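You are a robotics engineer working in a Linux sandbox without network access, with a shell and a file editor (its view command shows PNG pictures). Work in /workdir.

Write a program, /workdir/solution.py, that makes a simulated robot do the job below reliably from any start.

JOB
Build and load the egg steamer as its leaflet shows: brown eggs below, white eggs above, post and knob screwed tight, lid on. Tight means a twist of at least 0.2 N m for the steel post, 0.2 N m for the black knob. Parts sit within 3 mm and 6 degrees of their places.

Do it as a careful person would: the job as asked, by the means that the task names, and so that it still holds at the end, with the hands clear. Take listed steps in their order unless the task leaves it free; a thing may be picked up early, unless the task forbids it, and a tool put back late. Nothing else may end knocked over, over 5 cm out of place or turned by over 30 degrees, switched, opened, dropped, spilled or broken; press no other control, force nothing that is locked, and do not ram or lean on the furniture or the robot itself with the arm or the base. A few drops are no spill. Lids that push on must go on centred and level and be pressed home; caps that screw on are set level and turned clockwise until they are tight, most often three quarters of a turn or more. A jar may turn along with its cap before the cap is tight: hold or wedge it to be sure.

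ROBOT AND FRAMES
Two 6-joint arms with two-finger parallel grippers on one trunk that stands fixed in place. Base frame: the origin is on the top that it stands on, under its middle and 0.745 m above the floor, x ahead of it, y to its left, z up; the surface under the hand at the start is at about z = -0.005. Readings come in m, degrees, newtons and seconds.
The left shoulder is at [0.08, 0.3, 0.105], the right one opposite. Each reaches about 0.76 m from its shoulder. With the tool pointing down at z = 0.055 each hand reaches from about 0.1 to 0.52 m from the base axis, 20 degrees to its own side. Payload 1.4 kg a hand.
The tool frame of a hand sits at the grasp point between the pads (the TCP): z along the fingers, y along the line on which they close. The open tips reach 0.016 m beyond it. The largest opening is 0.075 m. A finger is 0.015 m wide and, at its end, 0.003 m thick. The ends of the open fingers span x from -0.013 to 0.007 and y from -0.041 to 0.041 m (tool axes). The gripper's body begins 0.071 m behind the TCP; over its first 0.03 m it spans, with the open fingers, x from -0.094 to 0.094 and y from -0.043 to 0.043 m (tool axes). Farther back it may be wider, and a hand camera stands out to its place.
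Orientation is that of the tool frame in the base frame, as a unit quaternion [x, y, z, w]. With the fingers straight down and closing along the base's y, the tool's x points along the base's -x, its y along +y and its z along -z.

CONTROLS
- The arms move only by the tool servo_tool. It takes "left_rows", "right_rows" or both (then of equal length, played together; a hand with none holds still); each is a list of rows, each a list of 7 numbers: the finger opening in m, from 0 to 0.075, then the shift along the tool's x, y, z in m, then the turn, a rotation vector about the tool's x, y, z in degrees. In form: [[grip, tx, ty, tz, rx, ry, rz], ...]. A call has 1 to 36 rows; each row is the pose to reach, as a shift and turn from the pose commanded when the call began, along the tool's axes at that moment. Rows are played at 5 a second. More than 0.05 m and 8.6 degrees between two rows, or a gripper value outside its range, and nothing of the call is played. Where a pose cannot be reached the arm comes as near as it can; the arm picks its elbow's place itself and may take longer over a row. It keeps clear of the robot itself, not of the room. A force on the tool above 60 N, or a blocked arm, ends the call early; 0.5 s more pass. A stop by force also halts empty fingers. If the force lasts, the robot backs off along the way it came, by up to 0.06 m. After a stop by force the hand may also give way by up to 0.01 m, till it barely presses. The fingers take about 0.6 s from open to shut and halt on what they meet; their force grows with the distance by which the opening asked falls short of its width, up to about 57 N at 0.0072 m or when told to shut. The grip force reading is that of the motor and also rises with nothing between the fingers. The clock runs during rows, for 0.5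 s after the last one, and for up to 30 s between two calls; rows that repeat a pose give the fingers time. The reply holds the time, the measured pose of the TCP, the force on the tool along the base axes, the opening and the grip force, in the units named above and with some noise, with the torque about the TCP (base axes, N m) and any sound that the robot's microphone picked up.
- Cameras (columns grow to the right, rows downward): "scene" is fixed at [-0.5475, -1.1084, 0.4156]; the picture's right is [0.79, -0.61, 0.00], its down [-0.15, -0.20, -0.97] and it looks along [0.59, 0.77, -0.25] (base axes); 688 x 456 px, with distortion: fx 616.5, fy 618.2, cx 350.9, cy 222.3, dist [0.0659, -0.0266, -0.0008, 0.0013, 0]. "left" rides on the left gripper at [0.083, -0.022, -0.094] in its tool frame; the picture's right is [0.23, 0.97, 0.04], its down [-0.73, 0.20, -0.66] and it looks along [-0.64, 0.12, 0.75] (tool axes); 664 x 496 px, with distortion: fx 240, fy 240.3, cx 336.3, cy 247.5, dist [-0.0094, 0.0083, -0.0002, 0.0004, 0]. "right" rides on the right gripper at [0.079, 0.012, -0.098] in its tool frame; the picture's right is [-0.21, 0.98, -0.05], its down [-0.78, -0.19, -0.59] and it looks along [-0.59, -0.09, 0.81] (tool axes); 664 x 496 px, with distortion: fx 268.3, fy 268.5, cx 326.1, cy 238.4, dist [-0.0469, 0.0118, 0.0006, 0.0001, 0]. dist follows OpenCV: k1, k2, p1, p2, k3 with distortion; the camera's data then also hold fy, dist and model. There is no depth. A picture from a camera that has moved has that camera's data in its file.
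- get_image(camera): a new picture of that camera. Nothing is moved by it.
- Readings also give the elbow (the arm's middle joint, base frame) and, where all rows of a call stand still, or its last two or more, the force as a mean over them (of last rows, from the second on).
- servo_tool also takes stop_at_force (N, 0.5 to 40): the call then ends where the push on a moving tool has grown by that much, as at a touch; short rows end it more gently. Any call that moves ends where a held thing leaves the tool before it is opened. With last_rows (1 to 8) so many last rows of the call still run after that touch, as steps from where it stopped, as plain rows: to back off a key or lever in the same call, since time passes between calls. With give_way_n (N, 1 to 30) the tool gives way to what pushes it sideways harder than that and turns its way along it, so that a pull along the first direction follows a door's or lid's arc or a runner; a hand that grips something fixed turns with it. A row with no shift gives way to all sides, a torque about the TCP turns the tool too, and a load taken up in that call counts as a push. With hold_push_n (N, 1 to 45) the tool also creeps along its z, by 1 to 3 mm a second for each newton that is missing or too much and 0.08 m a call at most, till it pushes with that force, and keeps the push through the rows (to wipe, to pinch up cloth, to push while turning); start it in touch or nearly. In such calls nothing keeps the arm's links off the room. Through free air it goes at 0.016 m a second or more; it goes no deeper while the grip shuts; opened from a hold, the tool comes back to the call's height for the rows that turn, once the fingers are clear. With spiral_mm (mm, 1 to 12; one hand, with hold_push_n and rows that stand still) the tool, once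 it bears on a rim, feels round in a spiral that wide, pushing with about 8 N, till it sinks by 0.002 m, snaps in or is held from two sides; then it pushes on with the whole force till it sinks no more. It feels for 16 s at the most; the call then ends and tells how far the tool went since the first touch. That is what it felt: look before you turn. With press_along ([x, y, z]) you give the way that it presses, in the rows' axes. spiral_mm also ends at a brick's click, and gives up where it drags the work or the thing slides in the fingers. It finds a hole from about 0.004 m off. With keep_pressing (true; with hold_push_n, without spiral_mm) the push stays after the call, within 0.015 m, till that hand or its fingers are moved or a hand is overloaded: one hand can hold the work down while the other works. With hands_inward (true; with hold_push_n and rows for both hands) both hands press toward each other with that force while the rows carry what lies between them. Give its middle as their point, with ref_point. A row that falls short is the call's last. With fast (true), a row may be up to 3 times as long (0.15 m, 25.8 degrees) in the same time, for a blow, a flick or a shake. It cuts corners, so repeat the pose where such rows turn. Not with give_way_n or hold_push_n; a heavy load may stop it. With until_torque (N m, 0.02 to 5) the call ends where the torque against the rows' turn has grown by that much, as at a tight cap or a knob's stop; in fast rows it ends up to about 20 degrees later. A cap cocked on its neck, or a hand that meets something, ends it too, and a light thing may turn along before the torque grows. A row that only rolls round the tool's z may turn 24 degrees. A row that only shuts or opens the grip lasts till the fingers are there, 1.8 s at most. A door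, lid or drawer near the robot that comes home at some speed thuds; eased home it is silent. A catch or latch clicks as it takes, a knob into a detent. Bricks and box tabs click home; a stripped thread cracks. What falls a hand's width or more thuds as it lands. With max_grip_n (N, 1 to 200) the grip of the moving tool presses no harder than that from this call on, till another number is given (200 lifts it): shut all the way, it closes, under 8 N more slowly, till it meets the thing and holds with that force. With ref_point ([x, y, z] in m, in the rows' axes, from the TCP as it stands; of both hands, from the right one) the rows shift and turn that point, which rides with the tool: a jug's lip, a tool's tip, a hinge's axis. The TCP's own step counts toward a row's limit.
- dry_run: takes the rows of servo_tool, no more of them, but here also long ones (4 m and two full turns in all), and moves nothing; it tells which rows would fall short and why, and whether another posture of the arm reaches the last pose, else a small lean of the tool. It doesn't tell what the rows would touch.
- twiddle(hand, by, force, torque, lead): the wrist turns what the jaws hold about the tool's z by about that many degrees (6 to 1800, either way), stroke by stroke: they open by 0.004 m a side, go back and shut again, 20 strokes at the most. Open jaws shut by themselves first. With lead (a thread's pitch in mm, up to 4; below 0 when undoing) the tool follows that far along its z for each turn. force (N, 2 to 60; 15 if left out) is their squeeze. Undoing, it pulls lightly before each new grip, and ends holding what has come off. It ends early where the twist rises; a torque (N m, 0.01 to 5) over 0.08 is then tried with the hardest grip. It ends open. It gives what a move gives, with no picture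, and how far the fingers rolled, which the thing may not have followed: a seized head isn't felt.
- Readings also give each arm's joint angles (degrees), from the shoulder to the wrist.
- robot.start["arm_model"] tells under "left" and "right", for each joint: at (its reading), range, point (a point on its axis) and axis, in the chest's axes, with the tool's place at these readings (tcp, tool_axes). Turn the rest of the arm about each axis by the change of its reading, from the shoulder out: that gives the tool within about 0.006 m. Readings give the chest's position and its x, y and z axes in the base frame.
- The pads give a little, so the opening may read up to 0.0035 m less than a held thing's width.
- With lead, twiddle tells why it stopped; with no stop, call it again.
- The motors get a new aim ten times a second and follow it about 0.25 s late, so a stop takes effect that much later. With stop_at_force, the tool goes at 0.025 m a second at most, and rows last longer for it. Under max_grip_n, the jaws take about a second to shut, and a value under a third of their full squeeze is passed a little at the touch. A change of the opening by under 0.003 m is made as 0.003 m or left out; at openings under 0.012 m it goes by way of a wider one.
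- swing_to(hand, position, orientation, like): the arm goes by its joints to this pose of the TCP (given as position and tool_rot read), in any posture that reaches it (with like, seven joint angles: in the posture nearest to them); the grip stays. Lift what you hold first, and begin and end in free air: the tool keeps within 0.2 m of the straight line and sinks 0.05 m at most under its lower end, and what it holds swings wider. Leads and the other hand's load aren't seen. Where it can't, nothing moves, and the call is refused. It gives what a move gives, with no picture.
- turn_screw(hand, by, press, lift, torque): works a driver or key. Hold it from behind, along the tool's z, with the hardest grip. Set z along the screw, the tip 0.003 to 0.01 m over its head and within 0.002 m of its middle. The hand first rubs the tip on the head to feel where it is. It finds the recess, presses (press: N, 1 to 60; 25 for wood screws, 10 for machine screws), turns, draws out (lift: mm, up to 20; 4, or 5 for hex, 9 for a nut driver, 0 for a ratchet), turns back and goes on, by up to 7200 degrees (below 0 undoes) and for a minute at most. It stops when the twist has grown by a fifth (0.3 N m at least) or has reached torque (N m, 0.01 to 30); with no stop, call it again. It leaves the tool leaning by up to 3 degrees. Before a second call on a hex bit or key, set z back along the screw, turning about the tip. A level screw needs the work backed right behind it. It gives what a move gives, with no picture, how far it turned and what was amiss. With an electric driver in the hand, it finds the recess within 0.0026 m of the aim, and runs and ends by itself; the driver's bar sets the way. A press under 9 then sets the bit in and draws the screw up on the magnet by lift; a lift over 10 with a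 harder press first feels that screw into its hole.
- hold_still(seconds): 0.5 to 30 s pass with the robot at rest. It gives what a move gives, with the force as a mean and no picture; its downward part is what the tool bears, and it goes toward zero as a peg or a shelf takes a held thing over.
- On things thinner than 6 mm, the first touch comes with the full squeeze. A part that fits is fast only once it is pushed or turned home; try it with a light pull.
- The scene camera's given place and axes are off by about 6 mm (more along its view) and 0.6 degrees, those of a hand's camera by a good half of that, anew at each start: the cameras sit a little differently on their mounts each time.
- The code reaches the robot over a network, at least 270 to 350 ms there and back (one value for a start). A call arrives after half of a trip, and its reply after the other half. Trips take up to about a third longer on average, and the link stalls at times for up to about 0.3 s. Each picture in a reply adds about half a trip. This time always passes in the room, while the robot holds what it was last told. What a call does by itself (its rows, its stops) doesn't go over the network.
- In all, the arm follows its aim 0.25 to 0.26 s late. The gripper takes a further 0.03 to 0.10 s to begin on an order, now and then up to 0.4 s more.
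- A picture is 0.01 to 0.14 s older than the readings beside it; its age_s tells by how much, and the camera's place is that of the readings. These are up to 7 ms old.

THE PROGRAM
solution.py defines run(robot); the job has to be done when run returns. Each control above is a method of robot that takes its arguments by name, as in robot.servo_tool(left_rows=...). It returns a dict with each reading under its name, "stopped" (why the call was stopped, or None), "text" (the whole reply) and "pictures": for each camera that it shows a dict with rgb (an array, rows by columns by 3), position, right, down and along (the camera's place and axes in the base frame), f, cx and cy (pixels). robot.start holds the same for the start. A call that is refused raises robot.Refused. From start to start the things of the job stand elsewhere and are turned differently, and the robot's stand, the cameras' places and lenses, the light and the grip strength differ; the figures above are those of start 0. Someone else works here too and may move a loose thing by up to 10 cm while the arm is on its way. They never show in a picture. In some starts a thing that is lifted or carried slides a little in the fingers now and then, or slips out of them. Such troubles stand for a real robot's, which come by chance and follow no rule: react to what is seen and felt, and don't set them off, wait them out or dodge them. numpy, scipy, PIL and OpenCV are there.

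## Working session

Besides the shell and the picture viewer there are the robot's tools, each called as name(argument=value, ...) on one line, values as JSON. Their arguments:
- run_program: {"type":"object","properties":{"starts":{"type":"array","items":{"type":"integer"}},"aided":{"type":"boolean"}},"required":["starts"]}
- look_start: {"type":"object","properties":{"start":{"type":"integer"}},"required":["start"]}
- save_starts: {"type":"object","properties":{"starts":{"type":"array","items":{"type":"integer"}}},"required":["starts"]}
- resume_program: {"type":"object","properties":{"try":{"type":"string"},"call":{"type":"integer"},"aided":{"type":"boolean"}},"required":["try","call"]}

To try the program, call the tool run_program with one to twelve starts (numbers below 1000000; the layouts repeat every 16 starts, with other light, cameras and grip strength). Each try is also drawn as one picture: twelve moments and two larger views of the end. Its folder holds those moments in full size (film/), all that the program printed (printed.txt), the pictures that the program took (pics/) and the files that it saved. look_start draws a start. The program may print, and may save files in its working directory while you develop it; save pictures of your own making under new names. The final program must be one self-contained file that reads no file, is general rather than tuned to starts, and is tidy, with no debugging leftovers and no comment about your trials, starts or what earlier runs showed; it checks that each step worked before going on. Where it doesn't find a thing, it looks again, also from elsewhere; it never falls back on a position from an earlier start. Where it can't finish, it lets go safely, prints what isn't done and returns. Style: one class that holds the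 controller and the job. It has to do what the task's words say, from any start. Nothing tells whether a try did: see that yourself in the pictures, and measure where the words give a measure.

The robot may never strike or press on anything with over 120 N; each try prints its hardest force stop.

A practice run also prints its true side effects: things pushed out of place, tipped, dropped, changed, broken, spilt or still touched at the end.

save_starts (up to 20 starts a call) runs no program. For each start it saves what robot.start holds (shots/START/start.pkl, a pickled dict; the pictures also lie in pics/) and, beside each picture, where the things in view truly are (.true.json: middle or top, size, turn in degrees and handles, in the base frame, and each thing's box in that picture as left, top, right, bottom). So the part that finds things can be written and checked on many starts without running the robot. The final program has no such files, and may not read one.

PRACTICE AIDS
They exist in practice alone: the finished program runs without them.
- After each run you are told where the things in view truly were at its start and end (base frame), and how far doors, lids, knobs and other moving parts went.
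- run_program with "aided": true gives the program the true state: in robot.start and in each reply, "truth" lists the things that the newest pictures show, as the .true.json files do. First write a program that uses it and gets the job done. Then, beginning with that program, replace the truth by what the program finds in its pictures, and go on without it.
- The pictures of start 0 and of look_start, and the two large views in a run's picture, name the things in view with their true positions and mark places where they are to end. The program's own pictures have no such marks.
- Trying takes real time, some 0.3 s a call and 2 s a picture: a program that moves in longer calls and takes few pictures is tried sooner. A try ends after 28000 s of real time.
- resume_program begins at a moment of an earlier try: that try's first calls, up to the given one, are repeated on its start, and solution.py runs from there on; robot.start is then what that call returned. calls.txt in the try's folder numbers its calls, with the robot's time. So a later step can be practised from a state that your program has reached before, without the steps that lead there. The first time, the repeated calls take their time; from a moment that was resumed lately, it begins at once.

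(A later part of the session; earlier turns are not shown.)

```bash
cd /workdir && cat src/d_state.py src/e_find.py
```

```text
# ---------------------------------------------------------------- the controller and the job

def spread(shift, degrees):
    """Covariance of a pose from its standard deviations."""
    return np.diag(np.r_[np.ones(3) * shift, np.ones(3) * degrees * DEG] ** 2)


def flex(hand, q):
    """How far the joints give under the hand's weight without their motors noticing."""
    levers = carry(tool_at(hand, q), np.array([-30, 0, -90]))[..., None, :] - arm_points(hand, q)
    out, aside, _ = np.moveaxis(levers @ about(Z, q[..., 0])[..., :3, :3], (-1, -2), (0, 1))
    return np.stack([0 * out[0], 1.05 * out[0], -0.3 * out[1], 2.45 * out[2],
                     -3 * aside[3] * np.cos(q[..., 1:4].sum(-1)), 0 * out[0]], -1) * DEG / 500


def jacobian(hand, q):
    """Shift and turn of the tool, in the base's axes, for each joint."""
    T = tool_at(hand, q)
    return np.kron(np.eye(2), T[:3, :3]) @ np.array([untwist(inverse(T) @ tool_at(hand, q + step)) * 1e6
                                                     for step in np.eye(6) * 1e-6]).T


def arm_doubt(hand):
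    """Covariance of the stand's pose and the joints' zeros, which together leave the tool about right at home."""
    mix = np.eye(12)
    mix[:3, 6:] = -jacobian(hand, HOME)[:3]
    return mix @ np.diag(np.r_[2, 2, 2, np.array([0.4, 0.4, 0.2, 0.6, 0.3, 0.3, 2.8, 2.2, 2.6]) * DEG] ** 2) @ mix.T


HOME = np.array([0, 25, 75, 80, 0, 0]) * DEG
SWAY = np.array([0.14, 0.09, 0.07, 0.12, 0.1, 0.1]) * DEG
KEPT_VIEWS = 20


class EggSteamerJob:
    """Keeps one Kalman estimate of the arms' errors and the parts' poses, and works from it."""

    def __init__(self, robot):
        self.robot = robot
        self.reading, self.q, self.opening = {}, {}, {}
        self.take_reading(robot.start)
        self.value, self.covariance = {}, np.zeros((0, 0))
        self.add_unknown('table', [-5.], [[5. ** 2]])
        self.add_unknown('scale', [1.04], [[0.06 ** 2]])
        self.add_unknown('scene', np.zeros(6), spread((6, 6, 12), 0.6))
        self.mount, self.sways, self.serial = {}, {}, itertools.count()
        for hand in SIDE:
            self.mount[hand] = inverse(tool_at(hand, self.q[hand])) @ make_view(hand, robot.start['pictures'][hand]).given
            self.add_unknown((hand, 'mount'), np.zeros(6), spread((2.2, 2.2, 5), 0.35))
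            self.add_unknown((hand, 'arm'), np.r_[-1, 0, -2.8, 0, -0.9 * DEG, np.zeros(7)], arm_doubt(hand))
            self.sways[hand] = [(next(self.serial), self.q[hand])]
            self.add_unknown(self.sways[hand][0][0], np.zeros(6), np.diag(SWAY ** 2))
        self.things = []
        self.start_motion()

    def take_reading(self, reply):
        self.reading = reply
        for hand, side in SIDE.items():
            a = reply[hand + '_joint angles']
            axes = tool_at(hand, np.array([-side * a[0], a[1], a[3], a[4], side * (90 - a[5]), -side * a[6]]) * DEG)[:3, :3]
            self.q[hand] = joints_for(hand, pose(np.multiply(reply[hand + '_position'], 1000), axes))
            self.opening[hand] = 1000 * reply[hand + '_gripper_width']

    # ------------------------------------------------------------ the estimate

    @property
    def scale(self):
        return self.value['scale'][0]

    @property
    def table(self):
        return self.value['table'][0]

    def slots(self, *names):
        ends = dict(zip(self.value, np.cumsum([len(v) for v in self.value.values()])))
        return np.concatenate([np.arange(ends[name] - len(self.value[name]), ends[name]) for name in names])

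    def drop_unknown(self, name):
        if name in self.value:
            gone = self.slots(name)
            self.covariance = np.delete(np.delete(self.covariance, gone, 0), gone, 1)
            del self.value[name]

    def add_unknown(self, name, value, covariance):
        self.drop_unknown(name)
        self.value[name] = np.array(value, float)
        self.covariance = np.pad(self.covariance, (0, len(value)))
        self.loosen(name, covariance)

    def loosen(self, name, covariance):
        self.covariance[np.ix_(self.slots(name), self.slots(name))] += covariance

    def snapshot(self):
        return {name: value.copy() for name, value in self.value.items()}, self.covariance.copy()

    def kept_sway(self, hand, q):
        """The share of the joints' latest play and flex that still holds in another posture."""
        way = np.linalg.norm(q - self.sways[hand][-1][1], axis=-1, keepdims=True)
        return np.exp(-way / (25 * DEG))

    def renew_sway(self, hand):
        old, new, kept = self.sways[hand][-1][0], next(self.serial), self.kept_sway(hand, self.q[hand])
        if kept > 0.99:
            return
        self.add_unknown(new, kept * self.value[old], np.zeros((6, 6)))
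        self.covariance[self.slots(new)] = kept * self.covariance[self.slots(old)]
        self.covariance[:, self.slots(new)] = kept * self.covariance[:, self.slots(old)]
        self.loosen(new, (1 - kept ** 2) * np.diag(SWAY ** 2))
        self.loosen((hand, 'arm'), (1 - kept) * np.diag(np.r_[[0.1] * 3, [0.015 * DEG] * 9] ** 2))
        self.sways[hand].append((new, self.q[hand]))
        if len(self.sways[hand]) > KEPT_VIEWS:
            self.drop_unknown(self.sways[hand].pop(0)[0])

    def tool(self, hand, q=None, sway=None):
        """Where the tool truly is at these joint readings."""
        q = self.q[hand] if q is None else q
        if sway is None:
            sway = self.kept_sway(hand, q) * self.value[self.sways[hand][-1][0]]
        return self.stand(hand) @ tool_at(hand, q + self.value[hand, 'arm'][6:] + sway + flex(hand, q))

    def stand(self, hand):
        return pose(SHOULDER[hand]) @ twist(self.value[hand, 'arm']) @ pose(-SHOULDER[hand])

    def joints(self, hand, T):
        """The joint readings at which the tool truly is at this pose."""
        q = joints_for(hand, inverse(self.stand(hand)) @ T) - self.value[hand, 'arm'][6:]
        q -= flex(hand, q)
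        return q - self.kept_sway(hand, q) * self.value[self.sways[hand][-1][0]]

    def camera(self, view):
        if view.camera == 'scene':
            return view.given @ twist(self.value['scene'])
        return self.tool(view.camera, view.q, self.value[view.sway]) @ self.lens_mount(view.camera)

    def lens_mount(self, hand):
        return self.mount[hand] @ twist(self.value[hand, 'mount'])

    def frame(self, bearer):
        if bearer == 'table':
            return pose(Z * self.table)
        return self.tool(bearer) if isinstance(bearer, str) else self.where(bearer)

    def where(self, thing):
        change = self.value[thing.key]
        return self.frame(thing.bearer) @ pose(thing.pose[:3, 3] + change[:3], turn(change[3:]) @ thing.pose[:3, :3])

    def put(self, thing, bearer, T, covariance, pivot=None):
        """Notes that a thing is at pose T and goes with the table, a hand or another thing."""
        thing.bearer, thing.pose = bearer, inverse(self.frame(bearer)) @ T
        lever = np.eye(6)
        if pivot is not None:
            lever[:3, 3:] = np.cross(np.eye(3), thing.pose[:3, 3] - pivot).T
        self.add_unknown(thing.key, np.zeros(6), lever @ covariance @ lever.T)

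    def unknowns_of(self, bearer):
        if bearer == 'table':
            return ['table']
        if isinstance(bearer, str):
            return [(bearer, 'arm'), self.sways[bearer][-1][0]]
        return [bearer.key] + self.unknowns_of(bearer.bearer)

    def linearise(self, model, names):
        """A model's pose and scale, and their slopes by the whole estimate."""
        M, scale = model()
        back, slopes = inverse(M), np.zeros((7, len(self.covariance)))
        for name in set(names):
            for i, slot in enumerate(self.slots(name)):
                self.value[name][i] += 1e-5
                moved, grown = model()
                self.value[name][i] -= 1e-5
                D = back @ moved
                slopes[:, slot] = np.array([*D[:3, 3], D[2, 1], D[0, 2], D[1, 0], grown - scale]) * 1e5
        return M, scale, slopes

    def learn(self, model, names, fit, floor):
        """Iterated Kalman step with an outline fit; the floor is what the fit itself may be off by."""
        values, vectors = np.linalg.eigh(fit.information)
        root = (vectors * np.sqrt(np.maximum(values, 1e-9))).T
        wanted, noise = np.linalg.solve(root.T, fit.pull), np.eye(7) + root @ floor @ root.T
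        start = np.concatenate(list(self.value.values()))
        change, cuts = np.zeros(len(start)), np.cumsum([len(v) for v in self.value.values()])[:-1]
        for _ in range(3):
            M, scale, slopes = self.linearise(model, names)
            H = root @ slopes
            miss = wanted - root @ np.r_[untwist(inverse(fit.pose) @ M), scale - fit.scale] + H @ change
            gain = np.linalg.solve(H @ self.covariance @ H.T + noise, H @ self.covariance).T
            step, change = gain @ miss - change, gain @ miss
            self.value = dict(zip(self.value, np.split(start + change, cuts)))
            if np.abs(slopes @ step)[3:6].max() < 0.5 * DEG:
                break
        self.covariance -= gain @ (H @ self.covariance)
        self.covariance = (self.covariance + self.covariance.T) / 2

    # ------------------------------------------------------------ seeing

    def view(self, camera):
        view = make_view(camera, self.robot.get_image(camera=camera)['pictures'][camera])
        for hand in SIDE:
            self.renew_sway(hand)
        if camera in SIDE:
            view.q, view.sway, view.opening = self.q[camera], self.sways[camera][-1][0], self.opening[camera]
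            view.free = gripper_mask(view, self.lens_mount(camera), view.opening)
        return view

    def sight_fingers(self, views):
        """Finds how a camera sits on its hand from the fingers in pictures that share one opening."""
        hand, lines = views[0].camera, finger_outline(views[0].camera, views[0].opening)
        view = make_view(hand, dict(views[0].picture, rgb=np.mean([v.picture['rgb'] for v in views], 0)))

        def model():
            return inverse(self.lens_mount(hand)), 1.0

        floor = np.diag(np.r_[[0.15] * 3, [0.1 * DEG] * 3, 1e-4] ** 2)
        M, scale, slopes = self.linearise(model, [(hand, 'mount')])
        fit = fit_outline(view, M, scale, lambda N, _: lines[in_picture(view, project(view, carry(N, lines[:, :3])))],
                          slopes @ self.covariance @ slopes.T + floor, (24, 16, 12, 8, 5, 3, 2, 1.5))
        if fit and fit.support > 0.5:
            self.learn(model, [(hand, 'mount')], fit, floor)

    def visible_lines(self, view, thing):
        """A function that gives the thing's unhidden outline for a pose in the camera's frame."""
        camera, here = self.camera(view), self.where(thing)
        sight = unit(here[:3, 3] - camera[:3, 3])
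        screens = []
        for other in self.things:
            there = self.where(other)
            if other is not thing and np.linalg.norm(np.cross(there[:3, 3] - camera[:3, 3], sight)) < 190:
                screens.append((inverse(there) @ camera, SHAPES[other.kind]['solids']))

        def visible(M, scale):
            lines = outline(thing.kind, inverse(M)[:3, 3] / scale)
            points = carry(M, lines[:, :3] * scale)
            shown = in_picture(view, project(view, points)) & (points[:, 2] > 20)
            for into, solids in screens:
                shown &= ~hidden(carry(into, points) / scale, into[:3, 3] / scale, solids, 0)
            visible.share = shown.mean()
            return lines[shown]

        return visible

    def measure(self, view, thing, start=None):
        """Fits a thing's outline in a picture, near where it is thought to be."""
        def model():
            return inverse(self.camera(view)) @ self.where(thing), self.scale

        hand = view.camera
        names = ['scale'] + self.unknowns_of(thing)
        names += [(hand, 'arm'), (hand, 'mount'), view.sway] if hand in SIDE else ['scene']
        visible = self.visible_lines(view, thing)
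        lines = visible(*model())
        if len(lines) < 12:
            return None
        M, scale, slopes = self.linearise(model, names)
        blur = np.linalg.norm(M[:3, 3]) / view.focus[0]
        size = np.linalg.norm(np.ptp(lines[:, :3], axis=0)) / 2
        floor = np.diag(np.r_[[0.3 * blur] * 3, [0.4 * blur / size] * 3, 0.4 * blur / size] ** 2)
        prior = slopes @ self.covariance @ slopes.T + floor
        rows = edge_gaps(view, M, scale, lines, 1)[2]
        doubt = 2.5 * np.sqrt(((rows @ prior) * rows).sum(1).max())
        reaches = [r for r in (12, 8, 8, 5, 5, 3, 3) if r < (doubt + 3 if start is None else 6)] + [2, 1.5, 1.5]
        fit = fit_outline(view, M, scale, visible, prior, reaches, start)
        if fit:
            fit.share, fit.blur = visible.share, blur
            fit.accept = lambda: self.learn(model, names, fit, floor)
        return fit

    # ------------------------------------------------------------ finding the parts

    def new_thing(self, name, T, covariance):
        thing = SimpleNamespace(name=name, kind=name.split()[-1], key=next(self.serial))
        self.put(thing, 'table', T, covariance)
        return thing

    def find_base(self, views):
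        """Finds the red base with the arms' errors still unknown, and learns most of them from it."""
        guesses = []
        for view in views:
            camera = self.camera(view)
            maps, sizes = sky_maps(view, camera), np.arange(0.86, 1.25, 0.035)
            scores = np.array([table_scores(maps, camera[:3, 3] - Z * self.table, 'base', [pose()], size, TABLE_GRID)[0]
                               for size in sizes])
            for cell in peaks(scores.max(0), 2):
                M = inverse(camera) @ pose((*TABLE_GRID[cell], self.table))
                M[:3, 3] /= sizes[scores[:, cell[0], cell[1]].argmax()]
                wall = redness(colours_at(view, carry(M, ring(66, 28, 36)[:, :3])))
                if (wall > 0.2).sum() > 5:
                    guesses.append((scores.max(0)[cell], view, M))
        base = None
        for score, view, M in sorted(guesses, key=lambda guess: -guess[0]):
            M[:3, 3] *= self.scale
            T = self.camera(view) @ M
            thing = base or self.new_thing('steamer base', pose((*T[:2, 3], self.table)), spread((30, 30, 0.05), 0.02))
            fit = self.measure(view, thing, pose(M[:3, 3], (inverse(self.camera(view)) @ self.where(thing))[:3, :3]))
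            if fit and fit.support > 0.6 and fit.share > 0.5 and fit.strain < 30:
                fit.accept()
                base = thing
            elif base is None:
                self.drop_unknown(thing.key)
        if base:
            base.pose = base.pose @ about(Z, self.handle_turn(views, base))
            self.things.append(base)
        return base

    def handle_turn(self, views, base):
        """How far the base's red handles are turned from where they were thought to be."""
        band, red = carry(self.where(base), ring(81, 26, 360)[:, :3] * self.scale), np.zeros(360)
        for view in views:
            camera = self.camera(view)
            pixels = project(view, carry(inverse(camera), band))
            eye = (inverse(self.where(base)) @ camera)[:3, 3] / self.scale
            far = 3 * ring(81, 26, 360)[:, :3] - 2 * eye
            shown = in_picture(view, pixels) & ~hidden(far, eye, [(0, 69, 0, 39)])
            red += shown * (np.clip(redness(sample(view.colour, pixels[None])[0]), 0.05, 0.25) - 0.12) / (eye @ eye)
        match = ndimage.gaussian_filter1d(ndimage.uniform_filter1d(red[:180] + red[180:], 25, mode='wrap'), 3, mode='wrap')
        return wrap((match.argmax() + 0.5) * DEG, np.pi) if match.max() > 0 else 0.0

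    def score_table(self, views, kind, lying, spots):
        """Sums over the pictures how well a part fits at each spot; also gives its likeliest pose at a cell."""
        rests, total, layers = rest_poses(kind, lying), np.zeros(spots.shape[:2], np.float32), []
        for view in views:
            eye = view.mapped_from[:3, 3] - Z * self.table
            scores, choice = table_scores(view.maps, eye, kind, rests, self.scale, spots)
            scores *= np.minimum(1, 350 ** 2 / (((spots - eye[:2]) ** 2).sum(-1) + eye[2] ** 2))
            total += scores
            layers.append((scores, choice, eye))

        def pose_at(cell):
            _, choice, eye = max(layers, key=lambda layer: layer[0][cell])
            rest = about(Z, bearing(spots[cell] - eye[:2])) @ rests[choice[cell]]
            return pose(np.r_[spots[cell], self.table] + rest[:3, 3] * self.scale, rest[:3, :3])

        return cv2.GaussianBlur(total, (0, 0), 0.8), pose_at

    def map_edges(self, views):
        for view in views:
            view.mapped_from = self.camera(view)
            view.maps = sky_maps(view, view.mapped_from)

    def follow(self, views, thing, most=6):
        """Measures a thing in the nearest pictures that show it. Gives how sure they are of it, from 0 to 1."""
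        place, weights, supports = self.where(thing)[:3, 3], [], []
        ranges = [np.linalg.norm(self.camera(view)[:3, 3] - place) for view in views]
        for i in np.argsort(ranges):
            fit = self.measure(views[i], thing) if ranges[i] < 700 and len(weights) < most else None
            if fit and fit.share > 0.35:
                if fit.support > SUPPORT[thing.kind] and fit.strain < 25:
                    fit.accept()
                weights.append(fit.share ** 2 / fit.blur)
                supports.append(fit.support - 0.25 * (looks_like(views[i], fit.pose, fit.scale, thing.name) is False))
        best = np.argsort(-np.multiply(weights, np.power(supports, 3)))[:3]
        weights, supports = np.array(weights)[best], np.array(supports)[best]
        return (weights @ supports + 0.2 * (SUPPORT[thing.kind] - 0.25)) / (weights.sum() + 0.2)

    def middle(self, thing):
        return carry(self.where(thing), Z * MIDDLE[thing.kind] * self.scale)

    def taken(self, spot):
        return any(np.linalg.norm(self.middle(other)[:2] - spot) < min(EXTENT[other.kind], 65) * self.scale + 6
                   for other in self.things if other.bearer == 'table')

    def seek(self, views, name, count=1, spots=TABLE_GRID):
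        """Adds the best matches of a named part in these pictures to the known things, and gives them."""
        kind, trials, found = name.split()[-1], [], []
        for lying in (False, True)[:1 + (kind in MAY_LIE)]:
            scores, pose_at = self.score_table(views, kind, lying, spots)
            tried = 0
            for cell in peaks(scores, 50):
                if tried > count + 2 or self.taken(spots[cell]):
                    continue
                T = pose_at(cell)
                votes = [looks_like(view, inverse(view.mapped_from) @ T, self.scale, name) for view in views
                         if apart(view.mapped_from, T) < 600]
                if votes.count(True) > 0.4 * votes.count(False):
                    before, tried = self.snapshot(), tried + 1
                    merit = self.follow(views, self.new_thing(name, T, resting_spread(kind, lying)), 4)
                    self.value, self.covariance = before
                    trials.append((merit + 0.05 * scores[cell] - 0.1 * (lying and kind == 'egg'), spots[cell], T, lying))
        note(name, *['%.2f%s' % (m, p.astype(int)) + 'L' * l for m, p, _, l in sorted(trials, key=lambda t: -t[0])])
        for merit, spot, T, lying in sorted(trials, key=lambda trial: -trial[0]):
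            if merit > SUPPORT[kind] and len(found) < count and not self.taken(spot):
                found.append(self.new_thing(name, T, resting_spread(kind, lying)))
                self.follow(views, found[-1])
                self.things.append(found[-1])
        return found

    def named(self, name):
        return [thing for thing in self.things if thing.name == name]

    def seek_missing(self, views):
        for names in (('egg rack', 'glass collar', 'brown egg'), KIT):
            self.map_edges(views)
            for name in names:
                if len(self.named(name)) < KIT[name]:
                    self.seek(views, name, KIT[name] - len(self.named(name)))
        return [name for name in KIT if len(self.named(name)) < KIT[name]]

    def map_clutter(self, views):
        """Gives every spot that shows neither bare table nor a part the height that something there may have."""
        floor = np.c_[TABLE_GRID.reshape(-1, 2), np.full(TABLE_GRID.size // 2, self.table)]
        bare, blue, seen = np.zeros((3, len(floor)))
        for view in views:
            camera = self.camera(view)
            points = carry(inverse(camera), floor)
            pixels = project(view, points)
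            ranges = np.linalg.norm(points, axis=1)
            free = view.free.astype(np.uint8)
            for thing in self.things:
                hull = carry(inverse(camera) @ self.where(thing), HULLS[thing.kind] * self.scale * 1.04)
                if hull[:, 2].min() > 10:
                    cv2.fillConvexPoly(free, cv2.convexHull(project(view, hull).astype(np.int32)), 0)
            shown = np.flatnonzero(in_picture(SimpleNamespace(free=cv2.erode(free, np.ones((9, 9))) > 0), pixels)
                                   & (ranges < 750) & (points[:, 2] > 20))
            u, v = pixels[shown].round().astype(int).T
            colours = np.log(view.colour[v, u] + 8)
            tints = colours - colours.mean(1, keepdims=True)
            plain = cv2.blur(view.rough, (5, 5))[v, u] < 1.6 * view.grain + 0.5
            near = plain & (floor[shown, 0] > 0) & (floor[shown, 0] < 500) & (np.abs(floor[shown, 1]) < 600)
            near &= tints[:, 2] - tints[:, 0] < 0.3
            if near.sum() > 1500:
                tints -= np.median(tints[near], 0)
                light = colours.mean(1) - np.median(colours[near].mean(1))
                weight = (300 / ranges[shown]) ** 4
                seen[shown] += weight
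                bare[shown] += weight * (plain & (np.linalg.norm(tints, axis=1) < 0.09) & (np.abs(light) < 0.8))
                blue[shown] += weight * (tints[:, 2] - tints[:, 0] > 0.3)
        bare, blue, seen = ((votes > 0.35 * seen).reshape(TABLE_GRID.shape[:2]) for votes in (bare, blue, seen))
        ahead = TABLE_GRID[..., 0] > 480
        for thing in self.things:
            offsets, extent = TABLE_GRID - self.middle(thing)[:2], EXTENT[thing.kind] * self.scale + 12
            bare |= level(offsets) < extent
            ahead &= np.hypot(np.maximum(offsets[..., 0], 0), offsets[..., 1]) > extent
        disc = cv2.getStructuringElement(cv2.MORPH_ELLIPSE, (9, 9))
        tray = cv2.dilate(cv2.morphologyEx(blue.astype(np.uint8), cv2.MORPH_CLOSE, disc, iterations=2), disc)
        tray = cv2.morphologyEx(tray, cv2.MORPH_OPEN, disc, iterations=4) > 0
        unknown = cv2.morphologyEx((~bare & ~tray).astype(np.uint8), cv2.MORPH_OPEN, disc)
        pots = np.minimum(7.5 * cv2.distanceTransform(unknown, cv2.DIST_L2, 3), 55)
        behind = np.maximum.accumulate(ahead & seen & ~bare & ~tray, 0)
        behind = ndimage.binary_opening(ndimage.binary_closing(behind, np.ones((1, 15))), np.ones((1, 50)))
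        boards = 7 * np.cumsum(ndimage.binary_dilation(behind, np.ones((9, 9))) & ahead, 0)
        self.set_clutter(np.max([pots, 19 * tray, np.minimum(boards, 280)], 0))
```

```bash
cd /workdir && cat src/f_move.py src/g_plan.py src/h_handle.py
```

```text
    # ------------------------------------------------------------ moving

    def start_motion(self):
        self.aim, self.jaws = dict(self.q), dict(self.opening)
        self.ways, self.sag = ({hand: np.zeros(6) for hand in SIDE} for _ in range(2))
        self.random = np.random.default_rng(0)
        self.set_clutter(np.full(TABLE_GRID.shape[:2], 70.))

    def command(self, control, **arguments):
        self.take_reading(getattr(self.robot, control)(**arguments))
        return self.reading

    def rest(self, hand):
        """Puts the command where the arm is, so that it is known again and presses on nothing."""
        self.aim[hand] = np.clip(self.q[hand] + self.sag[hand], JOINT_LOW, JOINT_HIGH)
        self.ways[hand], T = np.zeros(6), tool_at(hand, self.aim[hand])
        self.command('swing_to', hand=hand, position=(T[:3, 3] / 1000).tolist(),
                     orientation=Rotation.from_matrix(T[:3, :3]).as_quat().tolist())

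    def play(self, hand, aims, **options):
        """Plays joint commands as rows."""
        steps = [self.aim[hand]]
        for aim in np.clip(aims, JOINT_LOW - DEG, JOINT_HIGH + DEG):
            move = untwist(inverse(tool_at(hand, steps[-1])) @ tool_at(hand, aim))
            count = 1 + int(max(np.linalg.norm(move[:3]) / 42, np.linalg.norm(move[3:]) / (8 * DEG)))
            steps += list(np.linspace(steps[-1], aim, count + 1)[1:])
        for part in np.array_split(steps[1:], 1 + len(steps) // 36):
            moves = [untwist(T) for T in inverse(tool_at(hand, self.aim[hand])) @ tool_at(hand, part)]
            rows = [np.r_[np.clip(self.jaws[hand], 0, 75) / 1000, m[:3] / 1000, m[3:] / DEG].tolist() for m in moves]
            reply = self.command('servo_tool', **{hand + '_rows': rows}, **options)
            self.aim[hand] = part[-1]
            trouble = reply['stopped'] or next((key for key in reply if 'out of reach' in key), None)
            if trouble:
                self.rest(hand)
                raise RuntimeError(f'the {hand} arm was stopped: {trouble}')

    def trace(self, hand, path, push=0):
        """Leads the joints through these readings, allowing for their friction and for a push downward in newtons."""
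        aims, last = [], self.q[hand]
        for q, force in zip(path, np.broadcast_to(push, len(path))):
            moving = np.abs(q - last) > 0.5 * DEG
            self.ways[hand], last = np.where(moving, np.sign(q - last), self.ways[hand]), np.where(moving, q, last)
            aims.append(q + self.sag[hand] + self.ways[hand] * DRAG - force * jacobian(hand, q)[2] / STIFFNESS)
        self.play(hand, aims)

    def glide(self, hand, T, step=8, push=0):
        """Moves the tool straight to a pose; gives how far it ends from there."""
        here = self.tool(hand)
        move = untwist(inverse(here) @ T)
        count = 1 + int(max(np.linalg.norm(move[:3]) / step, np.linalg.norm(move[3:]) / (4 * DEG)))
        self.trace(hand, self.joints(hand, np.array([here @ twist(move * (i + 1) / count) for i in range(count)])), push)
        note('glide', self.tool(hand)[:3, 3] - T[:3, 3], 'dq', (self.q[hand] - self.joints(hand, T)) / DEG, 'F', self.reading[hand + '_contact_force'])
        return self.tool(hand)[:3, 3] - T[:3, 3]

    def approach(self, hand, T):
        """Comes down on a pose with a run-up of every joint, so that friction holds each back as it did last time."""
        q, run_up = self.joints(hand, T), RUN_UP.copy()
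        J = jacobian(hand, q)[:2]
        run_up[3:5] = np.clip(np.linalg.solve(J[:, 3:5], -J @ run_up), -4 * DEG, 4 * DEG)
        self.trace(hand, q + np.outer([1, 1, 0.65, 0.3, 0], run_up))
        note('approach', self.tool(hand)[:3, 3] - T[:3, 3], 'dq', (self.q[hand] - q) / DEG, 'sag', self.sag[hand] / DEG, 'F', self.reading[hand + '_contact_force'])
        return self.tool(hand)[:3, 3] - T[:3, 3]

    def settle(self, hand, T, within=0.6):
        """Brings the tool to a pose in free air and learns how far the joints fall short there."""
        for _ in range(5):
            miss = self.approach(hand, T)
            self.sag[hand] = np.clip(self.sag[hand] + 0.85 * (self.joints(hand, T) - self.q[hand]), -2.5 * DEG, 2.5 * DEG)
            if level(miss) < within and abs(miss[2]) < 2 * within:
                break

    def set_jaws(self, hand, opening, force=200):
        self.jaws[hand] = opening
        self.play(hand, [self.aim[hand]] * 3, max_grip_n=force)

    def travel(self, hand, goal):
        self.trace(hand, [*self.find_path(hand, goal), goal])

    def park(self, hand):
        if np.abs(self.q[hand] - posture(hand, *PARKED)).max() > 5 * DEG:
            self.travel(hand, posture(hand, *PARKED))

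    # ------------------------------------------------------------ keeping clear

    def set_clutter(self, heights):
        self.clutter = heights
        filled = heights[::2, ::2, None] > 3 + 6 * np.arange(52)
        self.clutter_gaps = 6 * ndimage.distance_transform_edt(~filled) - 6 * ndimage.distance_transform_edt(filled)

    def clutter_gap(self, points):
        cells = (points - np.r_[TABLE_GRID[0, 0], self.table + 3]) / 6
        return ndimage.map_coordinates(self.clutter_gaps, np.moveaxis(cells, -1, 0), order=1, mode='nearest')

    def held(self, hand):
        return next((thing for thing in self.things if thing.bearer == hand), None)

    def body(self, hand, q, opening, load=None):
        """Centres and radii of balls that fill a hand, its load and its forearm, for each posture."""
        balls = gripper_balls(opening, self.mount[hand][:3, 3])
        if load:
            hull = carry(inverse(self.tool(hand)) @ self.where(load), HULLS[load.kind] * self.scale)
            balls = np.vstack([balls, np.c_[hull, np.ones(len(hull))]])
        _, elbow, first, second = np.moveaxis(arm_points(hand, q), 1, 0)
        motor = second - 45 * (about(Z, q[:, 0]) @ about(Y, q[:, 1:4].sum(1)))[:, :3, 0]
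        arm = np.stack([motor] + [first + share * (elbow - first) for share in (0, 0.25, 0.5, 0.75, 1)], 1)
        return (np.concatenate([carry(self.tool(hand, q), balls[:, :3]), arm], 1),
                np.r_[balls[:, 3], 38, 38, 36, 36, 40, 50])

    def gap_to(self, things, points):
        gaps = np.full(points.shape[:-1], 99.)
        for thing in things:
            near = (np.abs(points - self.middle(thing)) < EXTENT[thing.kind] * self.scale + 55).all(-1)
            local = carry(inverse(self.where(thing)), points[near]) / self.scale
            gaps[near] = np.minimum(gaps[near], part_gap(thing.kind, local) * self.scale)
        return gaps

    def robot_gap(self, hand, q, points, other_q):
        """Distance to the mast, the pedestals, the arm's own upper arm and the other arm."""
        other_tool = tool_at(OTHER[hand], other_q)
        chain = np.vstack([arm_points(OTHER[hand], other_q), carry(other_tool, np.array([[-25, 0, -40], [45, 0, -95]]))])
        rods = [(0 * Z, 35 * Z, 62), (0 * Z, 500 * Z - 60 * X, 32)] + list(zip(chain, chain[1:], (50, 65, 65, 70, 55)))
        rods += [(shoulder - 90 * Z, shoulder, 40) for shoulder in SHOULDER.values()]
        gaps = np.min([rod_gap(points, *rod) for rod in rods], 0)
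        own = arm_points(hand, q)[:, None]
        gaps[:, :-6] = np.minimum(gaps[:, :-6], rod_gap(points[:, :-6], own[..., 0, :], own[..., 1, :], 46))
        x, y, z = np.moveaxis(points, -1, 0)
        return np.minimum(gaps, box_gap(np.abs(x - 58) - 46, np.abs(np.abs(y) - 300) - 110, z - self.table - 6))

    def find_path(self, hand, goal):
        """A smooth path of the joints that keeps its distance from everything, or as much of it as its ends allow."""
        start, load = self.q[hand], self.held(hand)
        others = [thing for thing in self.things if thing is not load]

        def path(bows, count=44):
            s = np.linspace(0, 1, count)[:, None]
            return start + (goal - start) * s * s * (3 - 2 * s) + np.sin(np.pi * s * [1, 2, 3]) @ bows

        def rate(bows):
            q = path(bows)
            points, radii = self.body(hand, q, max(self.opening[hand], self.jaws[hand]), load)
            hard = np.min([self.gap_to(others, points), points[..., 2] - self.table,
                           self.robot_gap(hand, q, points, self.q[OTHER[hand]])], 0)
            gaps = np.array([hard, self.clutter_gap(points)]) - radii
            ends = [gaps[:, [end]] + 0.25 * np.linalg.norm(points - points[end], axis=2) - 2 for end in (0, -1)]
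            wanted = np.minimum(np.min(ends, 0), 26)
            crowding = (np.maximum(wanted - gaps, 0).max(2) ** 2).sum(1)
            safe = (gaps[0] > np.minimum(gaps[0, [0, -1]].min(0) - 2.5, 0.35 * wanted[0])).all()
            beyond = np.maximum(min(2, *leeway(q[[0, -1]])) - leeway(q), 0)
            length = np.linalg.norm(np.diff(points[:, [0, -5]], axis=0), axis=2).sum() + 60 * np.abs(np.diff(q, axis=0)).sum()
            return length + crowding @ [1, 0.3] + 30 * beyond.sum(), safe and beyond.max() < 1, crowding.sum() < 60

        lifts = [np.outer([1, skew, 0.25], [0, -lift, -lift * share, 0, 0, 0]) * DEG
                 for lift in (4, 9, 16, 28) for share in (0, 1) for skew in (-0.4, 0, 0.4)] + [np.zeros((3, 6))]
        (cost, safe, roomy), bows = min(((rate(bows), bows) for bows in lifts), key=lambda trial: trial[0][0])
        for attempt in range(500):
            if safe and (roomy or attempt > 120):
                break
            nudge = np.outer(self.random.normal(size=3), self.random.normal(size=6) * [1, 1, 1, 2, 2, 2])
            trial = bows + nudge * (self.random.random(6) < 0.5) * self.random.choice([0.7, 2, 6]) * DEG
            rating = rate(trial)
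            if rating[0] < cost:
                (cost, safe, roomy), bows = rating, trial
        note('path', attempt, cost, safe, roomy)
        if not safe:
            raise RuntimeError(f'the {hand} arm has no free way')
        q = path(bows, 200)
        moves = np.hypot(np.linalg.norm(np.diff(tool_at(hand, q)[:, :3, 3], axis=0), axis=1) / 24,
                         np.linalg.norm(np.diff(q, axis=0), axis=1) / (9 * DEG))
        marks = np.r_[0, np.cumsum(moves)]
        eased = marks[-1] * (1 - np.cos(np.linspace(0, np.pi, 4 + int(marks[-1]))[1:])) / 2
        return np.array([np.interp(eased, marks, joint) for joint in q.T]).T

    # ------------------------------------------------------------ choosing grasps

    def rate_poses(self, hand, tools, thing, T, opening, lift):
        """How awkward tool poses are at a thing that is at pose T, with the way straight up; infinite if impossible."""
        q = self.joints(hand, raised(tools[:, None], np.array([0, 0.4, 1]) * lift))
        room, costs = leeway(q).min(1), np.full(len(tools), np.inf)
        able = room > 1
        if not able.any():
            return costs
        q = q[able].reshape(-1, 6)
        points, radii = self.body(hand, q, opening)
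        back = np.abs(carry(inverse(self.tool(hand, q[0])), points[0])[:, 2] - 12)
        others = [other for other in self.things if other is not thing and other.bearer not in list(SIDE)]
        floor = np.minimum(points[..., 2] - self.table, self.gap_to([o for o in others if o.kind == 'rack'], points))
        own = part_gap(thing.kind, carry(inverse(T), points[::3]).reshape(-1, 3) / self.scale) * self.scale
        floor[::3] = np.minimum(floor[::3], own.reshape(-1, len(radii)))
        around = np.minimum(self.gap_to([o for o in others if o.kind != 'rack'], points),
                            self.robot_gap(hand, q, points, posture(OTHER[hand], *PARKED)))
        shares = np.array([(floor - radii) / np.clip(0.2 * back - 1, 0.5, 14), (around - radii) / np.minimum(7 + 0.1 * back, 18),
                           (self.clutter_gap(points) - radii) / np.minimum(7 + 0.1 * back, 18)])
        crowding = np.clip(1 - shares.reshape(3, able.sum(), -1).min(2), 0, None)
        costs[able] = np.where(crowding[:2].max(0) < 0.85, 10 * (crowding[:2] ** 2).sum(0) + 4 * np.log1p(crowding[2] ** 2)
                               + 4 * np.exp(-room[able] / 5), np.inf)
        return costs

    def jaw_gap(self, thing, share=1.0):
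        grip = HOLDS[thing.kind]
        return min(75, grip.width * self.scale + share * grip.spare)

    def grasps(self, hand, thing, T):
        """The best grasp, as cost and tool pose, for each lean of the tool against the thing's axis."""
        grip, lying = HOLDS[thing.kind], tilt(T) > 20 * DEG
        squared = T @ about(Z, bearing(T[2]))
        leaning = pose(grip.points[:, None] * self.scale) @ about(Y, -LEANS) @ FINGERS_DOWN @ pose(-grip.depth * Z)
        tools = squared @ about(Z, YAWS) @ leaning.reshape(-1, 1, 4, 4)
        askew = np.abs(tools[..., 2, 1])
        tried = (tools[..., 2, 2] < -0.4) & (askew < (0.45 if thing.kind == 'egg' else 0.15))
        costs = np.full(tried.shape, np.inf)
        costs[tried] = self.rate_poses(hand, tools[tried], thing, T, self.jaw_gap(thing), self.hover(thing, T))
        costs += 6 * askew * lying + 2 * (1 + tools[..., 2, 2])
        return [(row.min(), poses[row.argmin()]) for row, poses in zip(costs, tools) if np.isfinite(row.min())]

    def hover(self, thing, T):
        return HOLDS[thing.kind].hover * self.scale * (0.6 if thing.kind == 'post' and tilt(T) > 1 else 1)

    def placing(self, hand, thing, grasp, seat):
        """The best way, as cost and the thing's pose, to bring it to a seat with this grasp (tool in thing's frame)."""
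        T = self.frame(seat.bearer) @ seat.pose
        if tilt(T) > 1:
            turns = bearing(T[2]) - bearing(grasp[:3, 1]) + np.array([-90, 90]) * DEG
        else:
            turns = YAWS
        poses = T @ about(Z, turns)
        costs = self.rate_poses(hand, poses @ grasp, thing, T, self.jaw_gap(thing, 0.45), seat.lift)
        return costs.min(), poses[costs.argmin()]

    def plan(self, thing, T, seat):
        """The best way to take a thing at pose T to a seat in one go."""
        best = SimpleNamespace(cost=np.inf, seat=seat)
        options = [(cost, hand, tool) for hand in SIDE for cost, tool in self.grasps(hand, thing, T)]
        for cost, hand, tool in sorted(options, key=lambda option: option[0]):
            grasp = inverse(T) @ tool
            if cost < best.cost and tilt(grasp @ FINGERS_DOWN) < seat.lean:
                cost += self.placing(hand, thing, grasp, seat)[0]
                if cost < best.cost:
                    best = SimpleNamespace(cost=cost, seat=seat, hand=hand, tool=tool, grasp=grasp)
        return best

    # ------------------------------------------------------------ looking round

    def survey(self):
        views = []
        for hand in SIDE:
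            self.rest(hand)
        for hand in SIDE:
            for *figures, self.jaws[hand] in SURVEY:
                self.travel(hand, posture(hand, *figures))
                views.append(self.view(hand))
            self.park(hand)
            own = views[-len(SURVEY):]
            self.sight_fingers([view for view in own if view.opening > 70])
            self.sight_fingers([view for view in own if view.opening < 5])
            for view in own:
                view.free = gripper_mask(view, self.lens_mount(hand), view.opening)
        self.base = self.find_base(views)
        self.seek_missing(views)
        self.map_clutter(views)

    def sight(self, view, thing):
        """Updates a thing, which may have slid, from a picture. Tells if it is there, or None if that doesn't show."""
        before, best, top = self.snapshot(), None, SUPPORT[thing.kind]
        for slide, handicap in ((0.3, 0), (2.5, 0.04), (8, 0.1)):
            if thing.bearer == 'table':
                self.loosen(thing.key, resting_spread(thing.kind, tilt(thing.pose) > 0.3) * (slide / 4) ** 2)
            else:
                self.loosen(thing.key, spread(slide, slide) / (1 if thing.bearer in list(SIDE) else 9))
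            fit = self.measure(view, thing)
            if fit is None or fit.share < 0.25:
                break
            note(' sight', thing.name, slide, fit.support, fit.share, fit.strain)
            best = best or False
            if fit.support - handicap > top and fit.strain < 25:
                best, top = (fit, self.snapshot()), fit.support - handicap
            if top > 0.88:
                break
        self.value, self.covariance = best[1] if best else before
        if best:
            best[0].accept()
        return best and True

    def look(self, hand, *things):
        view = self.view(hand)
        return [self.sight(view, thing) for thing in things]

    # ------------------------------------------------------------ handling

    def seat(self, thing, bearer, place, lean=75):
        return SimpleNamespace(bearer=bearer, pose=pose(np.multiply(place, self.scale)), lean=lean * DEG,
                               lift=HOLDS[thing.kind].entry * self.scale)

    def pick(self, thing, plan):
        hand, grip, hover = plan.hand, HOLDS[thing.kind], self.hover(thing, self.where(thing))
        self.park(OTHER[hand])
        self.jaws[hand] = self.jaw_gap(thing)
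        self.travel(hand, self.joints(hand, raised(plan.tool, hover)))
        self.look(hand, thing)
        self.settle(hand, raised(self.where(thing) @ plan.grasp, 6), 1)
        self.look(hand, thing)
        self.approach(hand, self.where(thing) @ plan.grasp)
        self.set_jaws(hand, 0, grip.force)
        note('gripped', self.opening[hand], grip.width * self.scale, self.reading[hand + '_grip_force'])
        tool, T = self.tool(hand), self.where(thing)
        off_centre = min(carry(inverse(tool) @ T, carry(plan.grasp, grip.depth * Z)[None])[:, 1], key=abs)
        self.put(thing, hand, pose(-off_centre * tool[:3, 1]) @ T, spread((0.7, 0.3, 0.7), 1.5), 8 * Z)
        self.glide(hand, raised(tool, hover))
        self.look(hand, thing)

    def tool_for(self, hand, thing, seat, height):
        return raised(self.frame(seat.bearer) @ seat.pose, height) @ inverse(self.where(thing)) @ self.tool(hand)

    def bring_over(self, hand, thing, seat):
        cost, T = self.placing(hand, thing, inverse(self.where(thing)) @ self.tool(hand), seat)
        seat.pose = inverse(self.frame(seat.bearer)) @ T
        self.travel(hand, self.joints(hand, self.tool_for(hand, thing, seat, seat.lift)))

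    def release(self, hand, thing, seat):
        self.set_jaws(hand, self.jaw_gap(thing, 0.45))
        self.put(thing, seat.bearer, self.where(thing), spread(1, 1.5))
        self.glide(hand, raised(self.tool(hand), min(seat.lift, self.hover(thing, self.where(thing)))))

    def thread_on(self, hand, thing, seat, top):
        """Pecks a part's bore onto a stud whose top is this high above its seat. Gives the height reached."""
        self.settle(hand, self.tool_for(hand, thing, seat, top + 4), 1)
        self.look(hand, thing, self.base)
        self.settle(hand, self.tool_for(hand, thing, seat, top + 3))
        lead = np.zeros(3)
        for peck in range(24):
            spot = 0.45 * np.sqrt(max(0, peck - 1)) * turn(Z * 2.4 * peck)[:, 0]
            miss = self.approach(hand, pose(spot + lead) @ self.tool_for(hand, thing, seat, top - 4))
            if miss[2] < 2:
                return top - 4 + miss[2]
            lead = np.clip(lead - 0.6 * (miss + lead), -2.5, 2.5) * [1, 1, 0]
```

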